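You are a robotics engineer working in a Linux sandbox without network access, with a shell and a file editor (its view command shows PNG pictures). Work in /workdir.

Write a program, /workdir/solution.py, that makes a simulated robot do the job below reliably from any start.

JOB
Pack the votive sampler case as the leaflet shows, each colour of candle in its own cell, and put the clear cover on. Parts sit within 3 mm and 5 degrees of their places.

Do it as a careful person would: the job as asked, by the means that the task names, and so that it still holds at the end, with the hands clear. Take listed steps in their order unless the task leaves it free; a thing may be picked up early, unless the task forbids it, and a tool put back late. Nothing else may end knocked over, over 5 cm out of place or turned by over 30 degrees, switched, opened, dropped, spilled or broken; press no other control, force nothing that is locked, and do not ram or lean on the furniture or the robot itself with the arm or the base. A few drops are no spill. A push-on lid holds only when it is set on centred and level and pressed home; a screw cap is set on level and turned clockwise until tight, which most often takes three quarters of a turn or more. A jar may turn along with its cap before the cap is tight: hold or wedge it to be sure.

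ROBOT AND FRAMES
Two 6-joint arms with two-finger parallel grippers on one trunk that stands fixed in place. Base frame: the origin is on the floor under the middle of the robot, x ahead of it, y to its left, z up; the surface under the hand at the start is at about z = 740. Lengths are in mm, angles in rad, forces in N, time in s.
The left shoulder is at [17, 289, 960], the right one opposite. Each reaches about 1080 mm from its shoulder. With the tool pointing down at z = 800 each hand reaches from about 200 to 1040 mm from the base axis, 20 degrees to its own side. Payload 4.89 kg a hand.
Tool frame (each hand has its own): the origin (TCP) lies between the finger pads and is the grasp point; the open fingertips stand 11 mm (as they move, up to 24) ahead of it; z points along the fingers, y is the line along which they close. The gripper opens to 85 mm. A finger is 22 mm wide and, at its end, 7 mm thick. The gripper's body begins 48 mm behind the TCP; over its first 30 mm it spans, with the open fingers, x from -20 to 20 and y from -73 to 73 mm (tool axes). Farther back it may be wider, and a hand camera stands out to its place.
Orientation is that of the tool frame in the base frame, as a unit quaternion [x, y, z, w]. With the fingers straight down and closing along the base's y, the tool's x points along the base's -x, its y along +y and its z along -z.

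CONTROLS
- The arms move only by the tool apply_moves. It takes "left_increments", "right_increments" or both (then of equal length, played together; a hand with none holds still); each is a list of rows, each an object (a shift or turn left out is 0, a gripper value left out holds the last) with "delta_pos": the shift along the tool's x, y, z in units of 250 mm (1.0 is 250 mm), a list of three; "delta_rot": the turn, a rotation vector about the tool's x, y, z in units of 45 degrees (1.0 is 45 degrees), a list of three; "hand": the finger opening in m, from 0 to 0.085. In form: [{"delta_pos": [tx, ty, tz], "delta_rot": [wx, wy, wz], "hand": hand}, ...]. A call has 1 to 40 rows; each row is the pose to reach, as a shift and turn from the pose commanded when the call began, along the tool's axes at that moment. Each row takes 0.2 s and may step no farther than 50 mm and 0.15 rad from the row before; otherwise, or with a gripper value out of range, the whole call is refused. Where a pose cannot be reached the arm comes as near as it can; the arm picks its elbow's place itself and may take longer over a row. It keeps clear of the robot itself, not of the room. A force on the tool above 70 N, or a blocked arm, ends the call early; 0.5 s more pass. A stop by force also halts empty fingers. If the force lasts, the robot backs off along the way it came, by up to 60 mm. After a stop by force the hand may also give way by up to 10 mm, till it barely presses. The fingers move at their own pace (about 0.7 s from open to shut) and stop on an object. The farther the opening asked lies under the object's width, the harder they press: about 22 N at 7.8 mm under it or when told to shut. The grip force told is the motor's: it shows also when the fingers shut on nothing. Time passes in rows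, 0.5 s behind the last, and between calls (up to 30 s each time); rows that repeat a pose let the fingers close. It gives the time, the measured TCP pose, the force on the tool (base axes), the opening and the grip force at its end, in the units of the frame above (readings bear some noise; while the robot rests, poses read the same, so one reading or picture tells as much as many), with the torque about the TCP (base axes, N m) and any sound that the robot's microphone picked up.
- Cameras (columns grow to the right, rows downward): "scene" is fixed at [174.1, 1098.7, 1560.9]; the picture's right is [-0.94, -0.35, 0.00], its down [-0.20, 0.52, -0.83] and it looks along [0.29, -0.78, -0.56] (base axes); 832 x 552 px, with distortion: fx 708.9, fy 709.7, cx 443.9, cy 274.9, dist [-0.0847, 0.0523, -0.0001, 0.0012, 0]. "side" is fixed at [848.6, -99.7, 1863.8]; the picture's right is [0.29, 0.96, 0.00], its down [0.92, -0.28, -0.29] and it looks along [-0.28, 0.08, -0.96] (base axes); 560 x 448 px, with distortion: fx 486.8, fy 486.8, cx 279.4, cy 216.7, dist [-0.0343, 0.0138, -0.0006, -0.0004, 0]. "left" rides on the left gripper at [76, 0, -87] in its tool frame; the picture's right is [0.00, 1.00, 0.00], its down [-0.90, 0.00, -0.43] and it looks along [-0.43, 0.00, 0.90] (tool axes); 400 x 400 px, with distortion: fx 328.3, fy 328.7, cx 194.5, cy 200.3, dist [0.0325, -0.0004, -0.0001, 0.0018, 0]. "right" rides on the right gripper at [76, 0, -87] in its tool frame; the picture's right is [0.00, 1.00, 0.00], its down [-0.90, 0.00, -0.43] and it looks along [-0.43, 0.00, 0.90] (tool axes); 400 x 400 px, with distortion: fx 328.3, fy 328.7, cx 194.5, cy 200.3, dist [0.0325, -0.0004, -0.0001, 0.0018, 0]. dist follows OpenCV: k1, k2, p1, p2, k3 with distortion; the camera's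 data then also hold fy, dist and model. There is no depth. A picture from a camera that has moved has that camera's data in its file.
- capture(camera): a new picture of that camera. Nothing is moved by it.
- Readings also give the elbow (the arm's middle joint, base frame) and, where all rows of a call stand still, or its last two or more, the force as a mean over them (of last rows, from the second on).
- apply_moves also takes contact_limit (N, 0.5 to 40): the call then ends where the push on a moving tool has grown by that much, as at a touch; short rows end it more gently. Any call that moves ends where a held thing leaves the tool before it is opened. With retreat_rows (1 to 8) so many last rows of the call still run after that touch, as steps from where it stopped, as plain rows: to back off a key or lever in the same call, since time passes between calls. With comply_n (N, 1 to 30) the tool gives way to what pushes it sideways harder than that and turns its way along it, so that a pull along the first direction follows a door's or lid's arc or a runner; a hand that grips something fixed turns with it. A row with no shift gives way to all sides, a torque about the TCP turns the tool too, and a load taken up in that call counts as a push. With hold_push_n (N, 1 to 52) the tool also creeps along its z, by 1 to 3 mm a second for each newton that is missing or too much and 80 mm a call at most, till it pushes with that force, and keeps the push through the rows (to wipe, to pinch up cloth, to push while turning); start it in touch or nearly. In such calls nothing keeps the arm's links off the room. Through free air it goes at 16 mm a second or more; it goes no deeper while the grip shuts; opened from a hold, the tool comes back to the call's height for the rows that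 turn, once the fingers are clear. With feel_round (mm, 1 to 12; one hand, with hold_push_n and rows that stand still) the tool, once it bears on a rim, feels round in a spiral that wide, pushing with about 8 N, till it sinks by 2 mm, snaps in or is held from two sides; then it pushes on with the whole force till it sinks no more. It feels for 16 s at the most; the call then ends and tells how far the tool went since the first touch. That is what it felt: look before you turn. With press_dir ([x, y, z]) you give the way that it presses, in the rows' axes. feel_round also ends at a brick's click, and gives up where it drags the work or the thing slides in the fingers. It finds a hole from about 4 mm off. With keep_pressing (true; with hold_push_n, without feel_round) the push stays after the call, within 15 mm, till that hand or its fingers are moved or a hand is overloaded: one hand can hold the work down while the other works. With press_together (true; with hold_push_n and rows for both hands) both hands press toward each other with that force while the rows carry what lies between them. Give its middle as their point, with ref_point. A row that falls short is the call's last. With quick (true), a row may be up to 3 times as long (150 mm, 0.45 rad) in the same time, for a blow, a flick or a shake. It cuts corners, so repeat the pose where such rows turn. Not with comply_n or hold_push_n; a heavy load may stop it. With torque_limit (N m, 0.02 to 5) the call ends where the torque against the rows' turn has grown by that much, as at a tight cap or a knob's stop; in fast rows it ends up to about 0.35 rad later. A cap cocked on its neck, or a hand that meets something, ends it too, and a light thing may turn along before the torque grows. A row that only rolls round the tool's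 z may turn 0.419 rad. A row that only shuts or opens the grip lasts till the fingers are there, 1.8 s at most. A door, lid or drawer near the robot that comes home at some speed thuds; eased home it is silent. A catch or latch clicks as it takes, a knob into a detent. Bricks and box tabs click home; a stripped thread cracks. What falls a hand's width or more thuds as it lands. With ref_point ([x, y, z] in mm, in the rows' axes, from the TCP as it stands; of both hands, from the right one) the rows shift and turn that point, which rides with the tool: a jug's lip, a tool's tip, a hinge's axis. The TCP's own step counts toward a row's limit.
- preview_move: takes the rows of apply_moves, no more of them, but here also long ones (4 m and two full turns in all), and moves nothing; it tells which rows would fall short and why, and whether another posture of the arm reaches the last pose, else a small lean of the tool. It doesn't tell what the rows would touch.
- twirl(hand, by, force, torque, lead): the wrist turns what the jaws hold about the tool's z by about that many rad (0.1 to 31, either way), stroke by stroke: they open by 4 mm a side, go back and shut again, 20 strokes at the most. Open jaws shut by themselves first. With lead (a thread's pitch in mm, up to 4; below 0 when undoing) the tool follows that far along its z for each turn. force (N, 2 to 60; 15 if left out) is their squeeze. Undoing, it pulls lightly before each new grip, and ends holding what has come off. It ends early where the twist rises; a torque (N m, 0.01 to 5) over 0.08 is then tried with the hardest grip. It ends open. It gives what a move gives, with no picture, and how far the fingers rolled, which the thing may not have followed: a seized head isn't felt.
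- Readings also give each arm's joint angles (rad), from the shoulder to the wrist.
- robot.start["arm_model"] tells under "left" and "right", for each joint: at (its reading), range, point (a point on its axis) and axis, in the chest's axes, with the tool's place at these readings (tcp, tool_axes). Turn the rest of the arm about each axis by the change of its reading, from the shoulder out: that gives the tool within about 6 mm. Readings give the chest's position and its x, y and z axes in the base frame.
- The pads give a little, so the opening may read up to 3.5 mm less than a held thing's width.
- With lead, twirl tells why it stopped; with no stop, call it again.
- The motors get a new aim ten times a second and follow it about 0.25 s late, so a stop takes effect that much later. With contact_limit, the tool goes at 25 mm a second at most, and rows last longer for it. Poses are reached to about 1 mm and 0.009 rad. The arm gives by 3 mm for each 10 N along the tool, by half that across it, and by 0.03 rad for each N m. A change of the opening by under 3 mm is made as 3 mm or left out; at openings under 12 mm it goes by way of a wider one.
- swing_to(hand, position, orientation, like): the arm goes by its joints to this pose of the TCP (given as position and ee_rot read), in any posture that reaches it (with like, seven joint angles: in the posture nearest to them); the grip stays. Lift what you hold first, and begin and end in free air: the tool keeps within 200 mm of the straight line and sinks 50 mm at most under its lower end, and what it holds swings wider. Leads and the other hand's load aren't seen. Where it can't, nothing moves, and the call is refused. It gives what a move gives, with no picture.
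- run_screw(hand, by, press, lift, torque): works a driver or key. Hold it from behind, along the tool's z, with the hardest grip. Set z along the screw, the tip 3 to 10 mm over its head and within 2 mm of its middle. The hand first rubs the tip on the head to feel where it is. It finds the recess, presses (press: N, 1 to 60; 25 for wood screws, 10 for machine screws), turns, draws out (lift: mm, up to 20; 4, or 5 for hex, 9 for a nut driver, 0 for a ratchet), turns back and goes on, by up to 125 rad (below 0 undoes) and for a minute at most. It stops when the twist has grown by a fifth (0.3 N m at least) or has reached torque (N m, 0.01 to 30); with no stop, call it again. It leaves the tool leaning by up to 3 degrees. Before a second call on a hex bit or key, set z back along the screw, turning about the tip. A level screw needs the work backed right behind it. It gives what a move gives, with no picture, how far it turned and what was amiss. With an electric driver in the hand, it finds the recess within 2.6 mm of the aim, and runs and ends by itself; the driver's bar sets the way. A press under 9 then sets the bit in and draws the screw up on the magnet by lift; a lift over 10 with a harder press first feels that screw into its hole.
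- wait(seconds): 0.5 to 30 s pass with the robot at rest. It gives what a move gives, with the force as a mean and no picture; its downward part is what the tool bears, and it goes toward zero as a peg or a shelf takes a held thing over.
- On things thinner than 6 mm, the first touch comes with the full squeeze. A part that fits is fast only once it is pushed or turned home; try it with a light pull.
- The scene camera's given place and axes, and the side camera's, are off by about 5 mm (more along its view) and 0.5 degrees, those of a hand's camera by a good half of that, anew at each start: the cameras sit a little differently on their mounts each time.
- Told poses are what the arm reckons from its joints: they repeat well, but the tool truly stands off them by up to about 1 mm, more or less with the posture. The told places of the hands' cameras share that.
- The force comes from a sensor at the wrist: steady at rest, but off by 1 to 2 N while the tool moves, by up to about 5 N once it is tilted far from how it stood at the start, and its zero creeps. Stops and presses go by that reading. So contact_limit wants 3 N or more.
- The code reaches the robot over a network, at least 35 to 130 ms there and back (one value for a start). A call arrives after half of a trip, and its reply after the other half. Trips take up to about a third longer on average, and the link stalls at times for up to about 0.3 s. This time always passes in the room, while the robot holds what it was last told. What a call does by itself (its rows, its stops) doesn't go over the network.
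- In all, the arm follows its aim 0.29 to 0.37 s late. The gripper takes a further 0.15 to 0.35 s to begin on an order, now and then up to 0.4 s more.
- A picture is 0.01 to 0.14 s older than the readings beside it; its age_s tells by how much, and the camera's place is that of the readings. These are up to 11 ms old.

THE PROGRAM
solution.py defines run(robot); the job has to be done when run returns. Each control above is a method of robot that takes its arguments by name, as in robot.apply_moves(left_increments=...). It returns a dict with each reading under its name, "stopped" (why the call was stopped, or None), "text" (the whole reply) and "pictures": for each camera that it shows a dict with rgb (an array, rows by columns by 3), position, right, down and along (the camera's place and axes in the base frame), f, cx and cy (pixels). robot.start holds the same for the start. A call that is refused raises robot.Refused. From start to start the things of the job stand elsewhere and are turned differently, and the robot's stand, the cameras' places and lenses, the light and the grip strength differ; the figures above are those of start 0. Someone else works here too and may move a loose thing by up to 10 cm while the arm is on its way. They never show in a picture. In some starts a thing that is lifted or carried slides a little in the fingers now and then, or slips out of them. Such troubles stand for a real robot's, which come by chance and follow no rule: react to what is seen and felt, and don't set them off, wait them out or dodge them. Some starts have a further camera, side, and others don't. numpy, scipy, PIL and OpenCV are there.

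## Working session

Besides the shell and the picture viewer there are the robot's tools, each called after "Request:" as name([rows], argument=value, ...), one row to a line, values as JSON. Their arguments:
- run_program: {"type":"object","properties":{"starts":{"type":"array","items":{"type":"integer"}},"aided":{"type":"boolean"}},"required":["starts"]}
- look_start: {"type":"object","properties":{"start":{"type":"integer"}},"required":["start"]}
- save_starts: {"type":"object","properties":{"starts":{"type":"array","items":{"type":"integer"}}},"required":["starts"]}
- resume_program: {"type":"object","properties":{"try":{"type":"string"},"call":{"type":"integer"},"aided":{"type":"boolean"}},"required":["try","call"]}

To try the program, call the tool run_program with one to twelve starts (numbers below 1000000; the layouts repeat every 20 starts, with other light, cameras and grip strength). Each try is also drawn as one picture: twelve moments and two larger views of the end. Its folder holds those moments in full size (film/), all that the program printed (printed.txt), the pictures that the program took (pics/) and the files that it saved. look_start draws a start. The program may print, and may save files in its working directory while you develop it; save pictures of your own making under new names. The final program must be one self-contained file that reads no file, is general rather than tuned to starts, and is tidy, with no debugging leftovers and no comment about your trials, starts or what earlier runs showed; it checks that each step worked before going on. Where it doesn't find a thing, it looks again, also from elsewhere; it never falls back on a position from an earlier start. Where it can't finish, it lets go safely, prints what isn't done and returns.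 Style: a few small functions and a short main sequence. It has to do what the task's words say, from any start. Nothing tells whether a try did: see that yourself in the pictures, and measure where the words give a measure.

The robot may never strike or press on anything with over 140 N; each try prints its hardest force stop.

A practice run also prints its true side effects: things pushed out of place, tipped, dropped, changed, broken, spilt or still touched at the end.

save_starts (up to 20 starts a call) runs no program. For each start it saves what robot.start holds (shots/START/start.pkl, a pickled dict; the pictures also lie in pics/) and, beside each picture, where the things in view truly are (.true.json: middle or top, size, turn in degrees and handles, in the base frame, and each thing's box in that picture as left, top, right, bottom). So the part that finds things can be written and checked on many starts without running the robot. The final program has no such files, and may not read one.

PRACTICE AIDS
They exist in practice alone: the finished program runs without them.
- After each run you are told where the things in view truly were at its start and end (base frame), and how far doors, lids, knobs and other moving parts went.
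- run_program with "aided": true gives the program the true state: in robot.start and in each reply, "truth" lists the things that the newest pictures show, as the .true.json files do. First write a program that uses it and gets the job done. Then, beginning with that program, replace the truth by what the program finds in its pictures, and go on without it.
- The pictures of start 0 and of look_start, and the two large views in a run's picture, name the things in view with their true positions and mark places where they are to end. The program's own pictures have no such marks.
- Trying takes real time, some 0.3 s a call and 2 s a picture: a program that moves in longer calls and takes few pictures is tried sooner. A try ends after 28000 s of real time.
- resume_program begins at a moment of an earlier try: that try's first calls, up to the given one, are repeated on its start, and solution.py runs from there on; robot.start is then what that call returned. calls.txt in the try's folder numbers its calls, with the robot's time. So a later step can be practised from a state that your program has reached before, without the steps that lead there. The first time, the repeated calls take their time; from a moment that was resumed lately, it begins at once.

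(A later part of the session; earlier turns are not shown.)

```bash
cd /workdir && sed -n 1,420p p2.py
```

```text
PROPPED = (12, 12, 10, .1, .2, .2)


def sliding(slack):
    """The slack of a thing that rests on a known level."""
    return slack, slack, 0, .008 * slack, 0, 0


def measure(views, name, guess, slack):
    """The best fit from the guess and from places round it, as (pose, share of the outline on edges)."""
    best = guess, 0
    for shift in (0, *[1.3 * slack[0] * heading(k * np.pi / 3) for k in range(6)]):
        at, share, _ = fit(views, name, np.r_[guess[:3] + shift, guess[3:]], slack)
        best = max(best, (at, share), key=lambda found: found[1])
        if share > .75:
            break
    return best


def sight(views, name, guess, slack=sliding(4)):
    """A fit to those of many views that show the place best, as (pose, share of the outline on edges)."""
    def remoteness(view):
        return np.linalg.norm(view.eye + (100, 0, 0) - guess[:3]) - 500 * sample(view.clear(), view.project(guess[None, :3]))[0]

    return fit(sorted(views, key=remoteness)[:4], name, guess, slack, (8, 5, 3, 2))[:2]


def on_side(name, at):
    """The pose of a thing that lies on its side with its middle over that place."""
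    return backed(at + (0, 0, KINDS[name].half[-1], 0, 0, np.pi / 2), -KINDS[name].height / 2)


def wrong_end(views, kind, at):
    """How strongly the thing's mark shows at its other end instead."""
    def strength(points):
        return np.mean([sample(view.channels, view.project(place(points, at))) @ kind.mark[1] for view in views])

    return max(0, strength(kind.mark[0] * (1, 1, -1) + kind.height * UP) - strength(kind.mark[0])) if kind.mark else 0


def newcomers(views, before, name, allowed):
    """Places where a thing shows that was not there before, best first."""
    found = []
    for edge in (0, 28, 34) if name in RACK_SLOTS else (0,):
        for _, near in spot(views, name, allowed, edge, before)[:6]:
            guess = raised(near, edge - 28) if edge else on_side(name, near) if name in RACK_SLOTS else near
            at, share = sight(views, name, guess, PROPPED)
            found.append((share - sight(before, name, at, sliding(.1))[1], near))
    return [near for _, near in sorted(found, key=lambda f: -f[0])]


def resting(views, name, near):
    """How a thing rests there, upright or on its side and level or propped on something, as (pose, certainty)."""
    kind, found = KINDS[name], []
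    turns = np.arange(12) * np.pi / 6 if len(kind.half) == 1 else (0, np.pi) if name in RACK_SLOTS else ()
    places = [pose(*near[:2], TABLE + level, near[3]) for level in ((0, 6) if name in RACK_SLOTS else (0,))]
    guesses = places + [on_side(name, at + pose(0, 0, 0, turn)) for at, turn in product(places, turns)]
    for guess, (slack, doubt) in product(guesses, (((8, 8, 0, .2, 0, 0), 0), (PROPPED, .15))):
        at, share, _ = fit(views, name, guess, slack, (20, 14, 8, 5, 3, 2))
        if place(kind.outlines[0][0], at)[:, 2].min() > TABLE - 5:
            found.append((at, share - doubt - (tilt(at) > 1) * wrong_end(views, kind, at) / 15))
    return max(found, key=lambda f: f[1])


# ---------------------------------------------------------------- the arms

HOVER = 75


class Setback(Exception):
    """A step didn't go as planned; the job goes on after a new look at the table."""


class Arm:
    """One arm.  Its aims are poses of the hand's frame; with pitch and roll at 0 the fingers point down."""
    FLIP = np.diag([-1.0, 1.0, -1.0])

    def __init__(self, robot, name):
        self.robot, self.name, self.reading = robot, name, robot.start
        self.side = 1 if name == 'left' else -1
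        self.shoulder = np.array([60, 420 * self.side, 960])
        self.mount = np.zeros(6)
        self.load = self.hold = None

    def read(self, what):
        return np.array(self.reading[f'{self.name}_{what}'])

    @property
    def tool(self):
        return Rotation.from_quat(self.read('ee_rot')).as_matrix()

    @property
    def at(self):
        return np.r_[self.read('position'), Rotation.from_matrix(self.tool @ self.FLIP).as_euler('ZYX')]

    def azimuth(self, aim):
        x, y, _ = place(242 * UP, aim) - self.shoulder
        return np.arctan2(y, x) + self.side * np.arcsin(min(1, 134 / np.hypot(x, y)))

    def posture(self, aim):
        """For an aim: by how much it overstretches the arm, the wrist's roll, and points round the wrist."""
        ahead, _, back = axes(aim).T
        wrist, across = place(242 * UP, aim), heading(self.azimuth(aim) + np.pi / 2)
        out = np.cross(across, back) / np.linalg.norm(np.cross(across, back))
        joint = wrist - 100 * out + 134 * self.side * across
        housing = [joint + 51 * self.side * across + 42 * k * out for k in (-1, 1)]
        return (np.linalg.norm(joint - self.shoulder) - 813, np.arctan2(ahead @ np.cross(back, out), ahead @ out),
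                np.vstack([wrist + box(45, 45, -45), housing]))

    def within_reach(self, aim):
        return np.r_[aim[:3] - max(0, self.posture(aim)[0]) * heading(self.azimuth(aim)), aim[3:]]

    def play(self, rows, **limits):
        self.reading = self.robot.apply_moves(**{f'{self.name}_increments': rows}, **limits)
        return self.reading['stopped']

    def move(self, *aims, **limits):
        """Goes through the aims, the wrist turning the way its joint allows.  Returns why it stopped early, if it did."""
        aims = np.array([self.at, *aims])
        aims[:, 3] = [self.azimuth(aim) + wrap(aim[3] - self.azimuth(aim)) for aim in aims]
        path = []
        for a, b in zip(aims, aims[1:]):
            count = 1 + int(max(np.linalg.norm((b - a)[:3]) / (8 if limits else 45), np.abs(b - a)[3:].sum() / .14))
            path += list(np.linspace(a, b, count + 1)[1:])
        path += path[-1:] * 2
        for first in range(0, len(path), 40):
            tcp, tool = self.at[:3], self.tool
            rows = [{'delta_pos': list((aim[:3] - tcp) @ tool / 250),
                     'delta_rot': list(Rotation.from_matrix(tool.T @ axes(aim) @ self.FLIP).as_rotvec() / (np.pi / 4))}
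                    for aim in path[first:first + 40]]
            if stopped := self.play(rows, **limits):
                return stopped

    def go(self, *aims):
        """A move through free air, made good where it ends off its aim."""
        aims = [self.within_reach(aim) for aim in aims]
        stopped = self.move(*aims)
        if not stopped and np.linalg.norm((self.at - aims[-1])[:3]) > .7:
            stopped = self.move(aims[-1])
        if stopped:
            raise Setback(f'the {self.name} arm {stopped}')

    def feel(self, aim, force=5, beyond=0):
        """Goes slowly to the aim, or on beyond it, till it touches.  Returns how far short of the aim it is then."""
        self.move(raised(aim, -beyond), contact_limit=force)
        return local(self.at[:3], aim)[2]

    def ease(self, height):
        """Comes down to that height in short steps, and gives way to whatever pushes the load aside."""
        self.play([{}] * 5)
        rest = self.read('mean force')
        for _ in range(36):
            push = self.read('mean force') - rest
            step = .5 * heading(np.arctan2(push[1], push[0])) if push[2] > 1 else -1.5 * UP
            if self.at[2] < height or self.play([{'delta_pos': list(step @ self.tool / 250)}] * 5):
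                return

    def open(self, opening):
        self.play([{'hand': max(0, opening) / 1000}] * 3)

    def spans(self, width):
        return max(1, width - 5) < self.read('opening') < width + 3

    def grip(self, thing, at, width):
        """Shuts the fingers on a thing at that pose.  They centre it and square it up if it stands along them."""
        self.open(width - 10)
        if not self.spans(width):
            raise Setback(f'the fingers missed the {thing.name}')
        hold = relative(at, self.at)
        self.load, self.hold = thing, hold if tilt(hold) > 1 else hold * (1, 0, 1, 0, 1, 0)

    def aim_for(self, goal):
        """The hand's pose that brings its load to the goal."""
        return absolute(relative(np.zeros(6), self.hold), goal)

    def release(self, level):
        """Lets the load stand on that level, and rises."""
        thing, self.load = self.load, None
        x, y, _, yaw, _, _ = absolute(self.hold, self.at)
        self.open(thing.width + 9)
        thing.at = pose(x, y, level, yaw)
        self.go(raised(self.at, HOVER))

    def look(self):
        return View(self.robot.capture(camera=self.name)['pictures'][self.name], self.mount, self.at, self.read('opening'))

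    def look_past_load(self):
        """A picture of the room.  It also tells how the load sits between the fingers, where it may have slid."""
        view, thing, guess = self.look(), self.load, absolute(self.hold, self.at)
        slack = (2, 1, 0, 0, 0, 0) if thing.name in RACK_SLOTS else (.1, .1, 0, 0, 0, 0)
        at, share = measure([view], thing.name, guess, slack)
        if thing.round:
            slid, slid_share = measure([view], thing.name, guess, (4, 4, 6, 0, .1, 0))
            at, share = (slid, slid_share) if slid_share > max(share + .3, .6) else (at, share)
        if share > .5:
            self.hold = relative(at, self.at) * (1, 1, 1, 0, 1, 0)
        view.blocked.append(place(thing.kind.outlines[0][0], absolute(self.hold, self.at)))
        return view


# ---------------------------------------------------------------- the room

class Thing:
    def __init__(self, name, at):
        self.name, self.kind, self.at = name, KINDS[name], at
        self.round = len(self.kind.half) == 1
        self.packed = False

    @property
    def middle(self):
        return place(self.kind.height / 2 * UP, self.at)

    @property
    def lying(self):
        return tilt(self.at) > 1

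    @property
    def flat(self):
        return self.lying and self.name in RACK_SLOTS

    @property
    def width(self):
        return self.kind.height if self.flat else self.kind.width

    def gap(self, points):
        """How far the points are from the room that it takes up."""
        inside, height = local(points, self.at), self.kind.height
        return np.maximum(outside(inside, self.kind.half), np.abs(inside[..., 2] - height / 2) - height / 2)

    def grasps(self):
        """Hand poses for gripping it; an upright round thing may be taken from any side, also with the hand leaning."""
        (along, height), ahead = self.kind.grip, fingertip(self.width)
        if self.flat:
            face = absolute(np.array([0, 0, 14, 0, 0, -np.copysign(np.pi / 2, self.at[5])]), self.at)
            spots = np.linspace(1.3 * abs(along), self.kind.half[0] - 8, 3)
            return [absolute(pose(x, 0, ahead, turn), face) for x, turn in product((*spots, *-spots), (0, np.pi))]
        if self.lying:
            return [pose(*place(14 * UP, self.at)[:2], TABLE + self.width / 2 - 8 + ahead, self.at[3] + turn)
                    for turn in (np.pi / 2, -np.pi / 2)]
        turns, leans = (24, (0, .25, .45, .6)) if self.round else (2, (0,))
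        return [backed(absolute(pose(*along * heading(turn)[:2], height - 10 * lean, turn, -lean), self.at), ahead)
                for turn, lean in product(np.arange(turns) * 2 * np.pi / turns, leans)]


class Room:
    """The table top, the walls behind it and to its right, and the leaflet that leans back on its stand."""

    def __init__(self, views):
        wood = plan_view(views, 'table', 0)
        labels, count = ndimage.label(ndimage.binary_opening(wood > .3, np.ones((9, 9))))
        if not count:
            raise Setback('the table is not to be seen')
        top = GRID[labels == np.bincount(labels[labels > 0]).argmax()]
        self.low, self.high = top.min(0), top.max(0)
        paper = ndimage.uniform_filter(wood * ((GRID >= self.low) & (GRID <= self.high)).all(2), (141, 65))
        self.leaflet = GRID[np.unravel_index(paper.argmin(), paper.shape)] + (-98, 0, TABLE)

    def gap(self, points):
        x, y, z = np.moveaxis(points - self.leaflet, -1, 0)
        return np.min([np.max([.53 * z - .85 * x, np.abs(y) - 212, z - 270], 0),
                       self.high[0] + 8 - points[..., 0], points[..., 1] - self.low[1] + 8], 0)

    def clearance(self, things, points=GRID + UP * TABLE):
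        """How far places on the table are from its edge and from everything on it."""
        inland = np.minimum(points - self.low, self.high - points)[..., :2].min(-1)
        return np.min([inland] + [other.gap(points) for other in (self, *things)], 0)

    def lane(self, arm, aim):
        """The place nearest to the aim where the hand can travel and turn with any load."""
        out = np.array([min(aim[0], self.leaflet[0] - 110), max(aim[1], self.low[1] + 190)]) - arm.shoulder[:2]
        return np.r_[arm.shoulder[:2] + out * min(1, 860 / np.linalg.norm(out)), max(aim[2], 935), aim[3:]]


# ---------------------------------------------------------------- the job

ATTEMPTS = 20
BODY = np.vstack([box(20, 73, 48), corners((-100, -75, -50), (-22, 0, 22), (62,))])
SURVEY = {'left': [(380, 470, 0), (650, 480, 0), (780, 260, 0), (520, 300, 0), (620, 90, 0), (360, 140, 0)],
          'right': [(380, -340, -.9), (650, -340, -.7), (780, -260, 0), (520, -280, 0), (620, -90, 0), (360, -140, 0)]}


class Packer:
    def __init__(self, robot):
        self.arms = [Arm(robot, 'left'), Arm(robot, 'right')]
        self.room = self.case = self.first_views = None
        self.things = []

    def other(self, arm):
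        return self.arms[arm is self.arms[0]]

    def nearer(self, at):
        return min(self.arms, key=lambda arm: np.linalg.norm(at[:3] - arm.shoulder))

    def park(self, arm):
        rest = pose(340, 370 * arm.side, 1060)
        if np.linalg.norm((arm.at - rest)[:3]) > 5:
            arm.go(*[self.room.lane(arm, arm.at)] if self.room else [], rest)

    def travel(self, arm, aim):
        self.park(self.other(arm))
        near = np.linalg.norm((arm.at - aim)[:2]) < 25 and abs(wrap(arm.at[3] - aim[3])) < .2
        arm.go(*[] if near else [self.room.lane(arm, arm.at), self.room.lane(arm, aim)], aim)

    def tour(self, arm, aims):
        """Pictures from high above the table."""
        self.park(self.other(arm))
        if not arm.load:
            arm.open(85)
        views = []
        for aim in aims:
            arm.go(aim)
            views.append(arm.look())
            if arm.load:
                views[-1].blocked.append(place(arm.load.kind.outlines[0][0], absolute(arm.hold, arm.at)))
        return views

    def calibrate(self, arm, views, case):
        """Corrects the camera's mount, so that views of the case from all sides agree."""
        aims = [pose(case[0] + x, case[1], z, arm.azimuth(case) + turn)
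                for x, z, turn in ((0, 980, 0), (0, 935, 1.5), (40, 1020, -1.5), (0, 950, -2.8))]
        _, share, correction = fit(views + self.tour(arm, aims), 'case', case, sliding(10), (14, 8, 5, 3, 2, 2),
                                   mount_slack=(3, 3, 3, 1.2, 1.2, 1.2))
        if share < .6:
            raise Setback('the views of the case disagree')
        arm.mount += correction

    def examine(self, views, thing, others):
        """Looks closely at a thing that may have fallen, and if need be at other places where it seems to be."""
        name, certainty = thing.name, 0
        others = [t for t in others if t is not thing and t.name != ('case' if name == 'cover' else 'rack')]
        allowed = self.room.clearance(others) > thing.kind.half[-1] / 2
        for near in (thing.at, *newcomers(views, self.first_views, name, allowed)[:2]):
            arm = self.nearer(near)
            aims = [pose(*near[:2] - 30 * heading(yaw)[:2], 930 + thing.kind.height, yaw)
                    for yaw in arm.azimuth(near) + (-1.2, 0, 1.2)]
            close = self.tour(arm, [self.room.lane(arm, aim) for aim in aims])
            thing.at, certainty = max((thing.at, certainty), resting(close, name, near), key=lambda found: found[1])
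            if certainty > .72:
                return
        if thing.flat and certainty < .62:
            raise Setback(f'the {name} is not to be seen')

    def find(self, views, name, count, known, suspect=None):
        """The likeliest things of that name, besides those known.  One of the suspect's kind may have fallen."""
        if name in RACK_SLOTS:
            rack, = (thing for thing in known if thing.name == 'rack')
            slots = [absolute(pose(x, y, 6), rack.at) for x, y in RACK_SLOTS[name]]
            guesses = [(0, at) for at in slots if all(thing.gap(at[:3]) > 12 for thing in known if thing is not rack)]
        else:
            guesses = spot(views, name, self.room.clearance(known) > KINDS[name].half[-1] / 2)[:10]
        found = []
        for score, guess in guesses:
            at, share = sight(views, name, guess)
            rival = sight(views, LOOKALIKES[name], guess)[1] if name in LOOKALIKES else 0
            found.append((score + share - rival, share, Thing(name, at)))
        if len(found) < count:
            raise Setback(f'the {name} is not to be seen')
        _, shares, things = zip(*sorted(found, key=lambda f: -f[0])[:count])
        for share, thing in zip(shares, things):
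            if name == suspect and share < .7:
                self.examine(views, thing, [*known, *things])
        return things

    def take_stock(self, suspect, shift):
        """Looks over the whole table for the case and, if the hands are empty, for the parts that are not in it.

        The shift moves the places that it looks from, upward and inward.
        """
        held = [arm.load.name for arm in self.arms if arm.load]
        arms = [arm for arm in self.arms if not (arm.load and arm.load.name == 'cover')]
        tours = {arm: self.tour(arm, [pose(x, y - shift * arm.side, 1080 + shift, yaw) for x, y, yaw in SURVEY[arm.name]])
                 for arm in arms}
        views = sum(tours.values(), [])
        if not self.case:
            self.room, self.first_views = Room(views), views
        case, = self.find(views, 'case', 1, [])
        for arm in arms[::-1]:
            if not arm.mount.any():
                self.calibrate(arm, tours[arm], case.at)
        front = self.case.at[3] if self.case else -np.pi / 2
        case.at[3] = front + wrap(case.at[3] - front, np.pi)
        inside = [t for t in self.things[1:] if self.case.gap(t.at[:3]) < 0 and (t.packed or t.name != 'cover')]
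        for thing in inside:
            thing.at = absolute(relative(thing.at, self.case.at), case.at)
        self.case, self.things = case, [case, *(self.things[1:] if held else inside)]
        for name in ('rack', 'cover', *COLOURS, 'glass', 'jar', *RACK_SLOTS):
            if count := ['rack', *(name for name, _ in STEPS)].count(name) - sum(t.name == name for t in self.things):
                self.things += self.find(views, name, count, self.things, suspect)

    @property
    def rack(self):
        return next(thing for thing in self.things if thing.name == 'rack')

    def obstacles(self, thing):
        rails = [Thing('rail', absolute(pose(x, y, 6), self.rack.at)) for x, y in RACK_SLOTS['short divider']]
        return [t for t in self.things if t is not thing] + rails

    def plan(self, arms, aims, thing):
        """The best (arm, aim, opening) of those that reach and keep clear, or None."""
        others = [t for t in self.obstacles(thing) if thing.lying or t.round or t.gap(place(5 * UP, thing.at)) > 0]
        options = []
        for arm, aim, opening in product(arms, aims, thing.width + np.array((20, 9))):
            _, roll, wrist = arm.posture(aim)
            if abs(roll) < 2.85 and arm.posture(raised(aim, 25))[0] < 0:
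                points = np.vstack([place(np.vstack([*fingers(opening)[:4], BODY]), aim), wrist])
                gap = min(other.gap(points).min() for other in (self.room, *others))
                cost = (60 * abs(aim[4]) - min(gap, 12) - .6 * opening + abs(wrap(aim[3] - arm.azimuth(aim)))
                        + np.linalg.norm(aim[:3] - arm.shoulder) / 100)
                options += [(cost, arm, aim, opening)] * bool(gap > (3.5 if thing.flat else 1) and points[:, 2].min() > TABLE)
        return min(options, key=lambda option: option[0])[1:] if options else None

    def check(self, views, thing, slack=6):
        """Measures a resting thing anew."""
        at, share = measure(views, thing.name, thing.at, sliding(slack))
        if share < (.45 if thing.name in ('jar', 'case') else .6):
            raise Setback(f'the {thing.name} is not where it was')
        thing.at = at
```

```bash
cd /workdir && sed -n 420,630p p2.py; cat mk.sh mkdrop2.sh brief.sh; ls; ls runs | tail -20
```

```text
    def touch(self, point, yaw):
        """Sets shut fingers down on that point.  Returns the arm."""
        aim = pose(*point + UP * fingertip(0), yaw)
        arm = self.nearer(aim)
        aim[3] = arm.azimuth(aim) + wrap(yaw - arm.azimuth(aim), np.pi)
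        self.travel(arm, raised(aim, HOVER))
        arm.open(0)
        if arm.feel(aim, beyond=8) > 12:
            raise Setback('the fingers met something')
        return arm

    def push_out(self, thing):
        """Pushes a divider that lies on the rack along the lane between two rails, till its other end juts out."""
        rack, length = self.rack, thing.kind.half[0]
        x, y, _ = local(thing.middle, rack.at)
        arm = self.touch(place((x - np.sign(x) * (length + 17), np.sign(y) * 20, 6), rack.at), rack.at[3])
        way = np.sign(x) * (max(rack.kind.half[0] + 27 - abs(x) - length, 27) + 6) * heading(rack.at[3])
        arm.go(raised(arm.at, 2))
        arm.move(arm.at + pose(*way), contact_limit=4)
        arm.go(raised(arm.at, HOVER))

    def drag_clear(self, thing):
        """Draws a flat divider under a fingertip away from what it lies against."""
        def room(shift):
            return min(other.gap(thing.middle + 2 * shift) for other in (self.room, *self.obstacles(thing)))

        arm, way = self.touch(thing.middle, thing.at[3] + np.pi / 2), 25 * heading(thing.at[3] + np.pi / 2)
        arm.move(*[arm.at] * 4, arm.at + pose(*max(way, -way, key=room)), hold_push_n=6)
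        arm.go(raised(arm.at, HOVER))

    def pick(self, thing):
        """Grips the thing and lifts it.  Returns the arm that holds it."""
        choice = self.plan(self.arms, thing.grasps(), thing)
        if not choice:
            if thing.flat:
                (self.push_out if outside(local(thing.middle, self.rack.at), (126, 40)) < 0 else self.drag_clear)(thing)
            raise Setback(f'there is no way to grip the {thing.name}')
        arm, aim, opening = choice
        if not thing.lying:
            thing.at = absolute(pose(0, 0, 0, relative(aim, thing.at)[3]), thing.at)
        grasp = relative(aim, thing.at)
        top = local(thing.kind.outlines[0][0], grasp)[:, 2].max() + fingertip(thing.width)
        self.travel(arm, backed(aim, HOVER))
        arm.open(opening)
        for slack, distance in ((6, top + 16), (3, top + 10)):
            self.check([arm.look()], thing, slack)
            arm.go(backed(absolute(grasp, thing.at), distance))
        if arm.feel(absolute(grasp, thing.at), beyond=4 * thing.lying) > 2:
            raise Setback(f'the fingers met something over the {thing.name}')
        arm.grip(thing, thing.at, thing.width)
        arm.go(raised(arm.at, 30), raised(arm.at, HOVER))
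        return arm

    def hand_over(self, giver):
        """Holds out a thing that lay on its side, half upright, for the other hand to take by its top."""
        thing, taker, kind = giver.load, self.other(giver), giver.load.kind
        turn = np.pi / 2 if thing.round else np.pi * (local(np.zeros(3), giver.hold)[0] * kind.grip[0] > 0)
        grasp = pose(*kind.grip[0] * heading(turn)[:2], kind.grip[1] + fingertip(kind.width), turn)
        meetings = [np.array([500, 0, 920, yaw + (giver.side < 0) * np.pi, 0, np.pi / 4]) for yaw in np.linspace(-.6, .6, 7)]
        meeting = min(meetings, key=lambda at: max(2, abs(giver.posture(giver.aim_for(at))[1]),
                                                   abs(taker.posture(absolute(grasp, at))[1])) + abs(np.sin(at[3])) / 9)
        self.travel(giver, giver.aim_for(meeting))
        at = absolute(giver.hold, giver.at)
        aim = absolute(grasp, at)
        taker.open(kind.width + 20)
        taker.go(backed(aim, 160), backed(aim, 30))
        if taker.feel(aim) > 2:
            raise Setback(f'the fingers met something over the {thing.name}')
        taker.grip(thing, absolute(pose(0, 0, 0, turn), at), kind.width)
        giver.open(thing.width + 20)
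        giver.load, thing.at = None, pose(*thing.at[:2], TABLE)
        giver.go(backed(giver.at, HOVER))
        return taker

    def free_place(self, arm):
        """A hand's pose that stands its load on a free part of the table, where it can be gripped again from above."""
        thing, half, others = arm.load, arm.load.kind.half, self.obstacles(arm.load)
        spine, margin = box(half[0] - half[-1], 0, 0), half[-1] + 38
        places, easy = GRID[::8, ::8] + UP * TABLE, (arm.at[:3] + arm.shoulder + (500, -200 * arm.side, 0)) / 2
        for xyz in sorted(places[self.room.clearance(others, places) > margin], key=lambda xyz: np.linalg.norm(xyz - easy)):
            goals = [pose(*xyz, yaw) for yaw in np.arange(-3, 3, .25)]
            aims = [arm.aim_for(goal) for goal in goals if self.room.clearance(others, place(spine, goal)).min() > margin]
            thing.at = pose(*xyz)
            choice, again = self.plan([arm], aims, thing), self.plan([arm], thing.grasps(), thing)
            if choice and again and tilt(again[1]) < .1:
                return choice[1]
        raise Setback(f'there is no room for the {thing.name}')

    def set_down(self, arm, aim):
        self.travel(arm, raised(aim, HOVER))
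        arm.feel(aim, beyond=10)
        arm.release(TABLE)

    def square_up(self, arm, seat):
        """Presses a held divider on the case's wall.  That levels it between the fingers and tells how high it sits."""
        wall = pose(0, 60, 34, seat[3]) if arm.load.name == 'long divider' else pose(119, 0, 34, seat[3])
        aim = arm.aim_for(absolute(wall, self.case.at))
        arm.go(raised(aim, 45))
        arm.hold[2] -= arm.feel(aim, 12, beyond=15)
        arm.go(raised(arm.at, 15))

    def insert(self, arm, seat):
        """Lowers the load into its seat, round things with the fingers in the cell's corners.  Lets go if it went in."""
        thing, case = arm.load, self.case
        seats = [seat + pose(0, 0, 0, k * np.pi / 4) for k in ((1, 3, 5, 7) if thing.round else (0, 4))]
        seat = min(seats, key=lambda s: abs(wrap(s[3] + case.at[3] - arm.azimuth(case.at))))

        def over(height):
            return raised(arm.aim_for(absolute(seat, case.at)), height)

        yaw = seat[3] + case.at[3]
        self.travel(arm, pose(*case.at[:2] - 40 * heading(yaw)[:2], 945, yaw))
        views = [arm.look_past_load()]
        self.check(views, case)
        if thing.name in RACK_SLOTS:
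            self.square_up(arm, seat)
        arm.go(over(HOVER))
        if arm.feel(over(44)) < 2:
            self.check(views + [arm.look_past_load()], case, 1.5)
            arm.go(over(38))
            if thing.name in RACK_SLOTS:
                arm.ease(over(10)[2])
            if arm.feel(over(0), beyond=8) < 8 and arm.spans(thing.width):
                return arm.release(TABLE + seat[2])
        arm.go(raised(arm.at, HOVER))

    def press_home(self, arm, thing, seat):
        """Presses on its top with shut fingers.  Returns whether that lies as low as it should."""
        goal = absolute(seat, self.case.at)
        arm.open(0)
        for _ in range(2):
            heights = []
            for x in thing.kind.presses:
                top = pose(*place((x, 0, thing.kind.height + fingertip(0)), goal), arm.at[3])
                arm.go(raised(top, 36))
                heights.append(arm.feel(top, 12, beyond=6))
                arm.go(raised(top, 36))
            if np.abs(heights).max() < 2.5:
                return True
        return False

    def sits_right(self, arm, thing, seat):
        """Whether a round thing is seen in its seat."""
        self.check([arm.look()], thing, 2)
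        return np.linalg.norm((relative(thing.at, self.case.at) - seat)[:2]) < 2

    def pack(self, name, seat):
        """Brings a thing of that name into its seat, taking it up again if need be."""
        arm = next((arm for arm in self.arms if arm.load), None)
        loose = [t for t in self.things if t.name == name and not t.packed]
        thing = arm.load if arm else min(loose, key=lambda t: self.case.gap(t.at[:3]) + 1000 * t.lying)
        for _ in range(5):
            if not (arm and arm.load):
                arm = self.pick(thing)
            if thing.lying:
                arm = self.hand_over(arm)
            if name in RACK_SLOTS or max(tilt(arm.hold), tilt(thing.at)) < .12:
                self.insert(arm, seat)
            if not arm.load:
                thing.packed = (self.sits_right if thing.round else self.press_home)(arm, thing, seat)
            elif not arm.spans(thing.width):
                raise Setback(f'the {name} has slipped out')
            elif name not in RACK_SLOTS:
                self.set_down(arm, self.free_place(arm))
            if thing.packed:
                return
        raise Setback(f'the {name} does not go into its seat')

    def back_off(self):
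        """Takes the hands clear."""
        for arm in sorted(self.arms, key=lambda arm: bool(arm.load)):
            if arm.load and not arm.spans(arm.load.width):
                arm.load = None
            if arm.at[2] < 1000:
                if not arm.load:
                    arm.open(min(85, arm.read('opening') + 12))
                arm.go(backed(arm.at, HOVER))
            self.park(arm)

    def give_up(self):
        """Puts back what is still held."""
        self.back_off()
        for arm in self.arms:
            if arm.load:
                self.set_down(arm, arm.aim_for(arm.load.at))
        self.back_off()


def run(robot):
    packer, steps = Packer(robot), list(STEPS)
    for attempt in range(ATTEMPTS):
        try:
            packer.back_off()
            if not steps:
                return print('The case is packed and covered.')
            packer.take_stock(suspect=attempt and steps[0][0], shift=15 * (attempt // 2 % 3))
            while steps:
                packer.pack(*steps[0])
                steps.pop(0)
        except (Setback, robot.Refused) as setback:
            print('Setback:', setback)
    with suppress(Setback, robot.Refused):
        packer.give_up()
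    print('Not packed:', ', '.join(name for name, _ in steps) or 'nothing')
cd /workdir; cat p1.py p2.py > prog.py; cat p1.py p2.py tail.py > solution.py; python3 -m py_compile solution.py
cd /workdir; sh mk.sh; cat drop2.py >> solution.py; echo "WHAT='$1'; TIMES=$2; XS=$3; FIRST=False; ATTEMPTS=14" >> solution.py; python3 -m py_compile solution.py
# brief.sh run : the recovery part of a trace
grep -vE "case \(|ease|seated|stock|handed|set down" runs/$1/trace.txt | awk '/Setback/{n++} n>=1' | awk '/resting/{ if ($0 ~ /err/ || $0 ~ / 0\.[6-9][0-9] /) print; next} /   #/{ if ($0 ~ /q0\.[0-6]/) print; next} /feel/{f=$0; next} /picked|Setback: the fingers|pushed|dragged/{print $0 " <" substr(f,12,18)">"; next} /no way/{next} {print}' | sed -E 's/short divider//; s/resting\? (#[0-9]+) +\([^)]*\) ->/\1/; s/PRINT Setback://' | cut -c1-140
__pycache__
base.py
brief.sh
col.py
dev.py
dev2.py
dev3.py
dev4.py
drop.py
drop2.py
e1.py
fit_case.py
geo.py
mk.sh
mkdrop.sh
mkdrop2.sh
mont.py
mounts.pkl
o1.txt
o2.txt
p1.py
p1_old.py
p1_v2.py
p1_v3.py
p1_vision.py
p2.py
p2_v2.py
p2_v3.py
pics
prog.py
res.py
runs
shots
solution.py
start0
strays.pkl
strays2.pkl
t_after.py
t_cal.py
t_close.py
t_det.py
t_div.py
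t_f.py
t_inv.py
t_inv2.py
t_inv3.py
t_leaf.py
t_p2.py
t_phys.py
t_plan.py
t_prof.py
t_q.py
t_r.py
t_re.py
t_reg.py
t_room.py
t_s.py
t_s2.py
t_s3.py
t_s4.py
t_s5.py
t_s6.py
t_shape.py
t_show.py
t_slip.py
t_survey.py
t_wall.py
t_x.py
t_zoom.py
tail.py
v
vis.py
worlds.pkl
024_start59
024_start60
024_start61
024_start62
024_start63
024_start64
024_start65
024_start66
024_start67
024_start68
025_start66
026_start60
027_start41
027_start42
027_start46
027_start47
028_start44
028_start45
028_start49
028_start54
```

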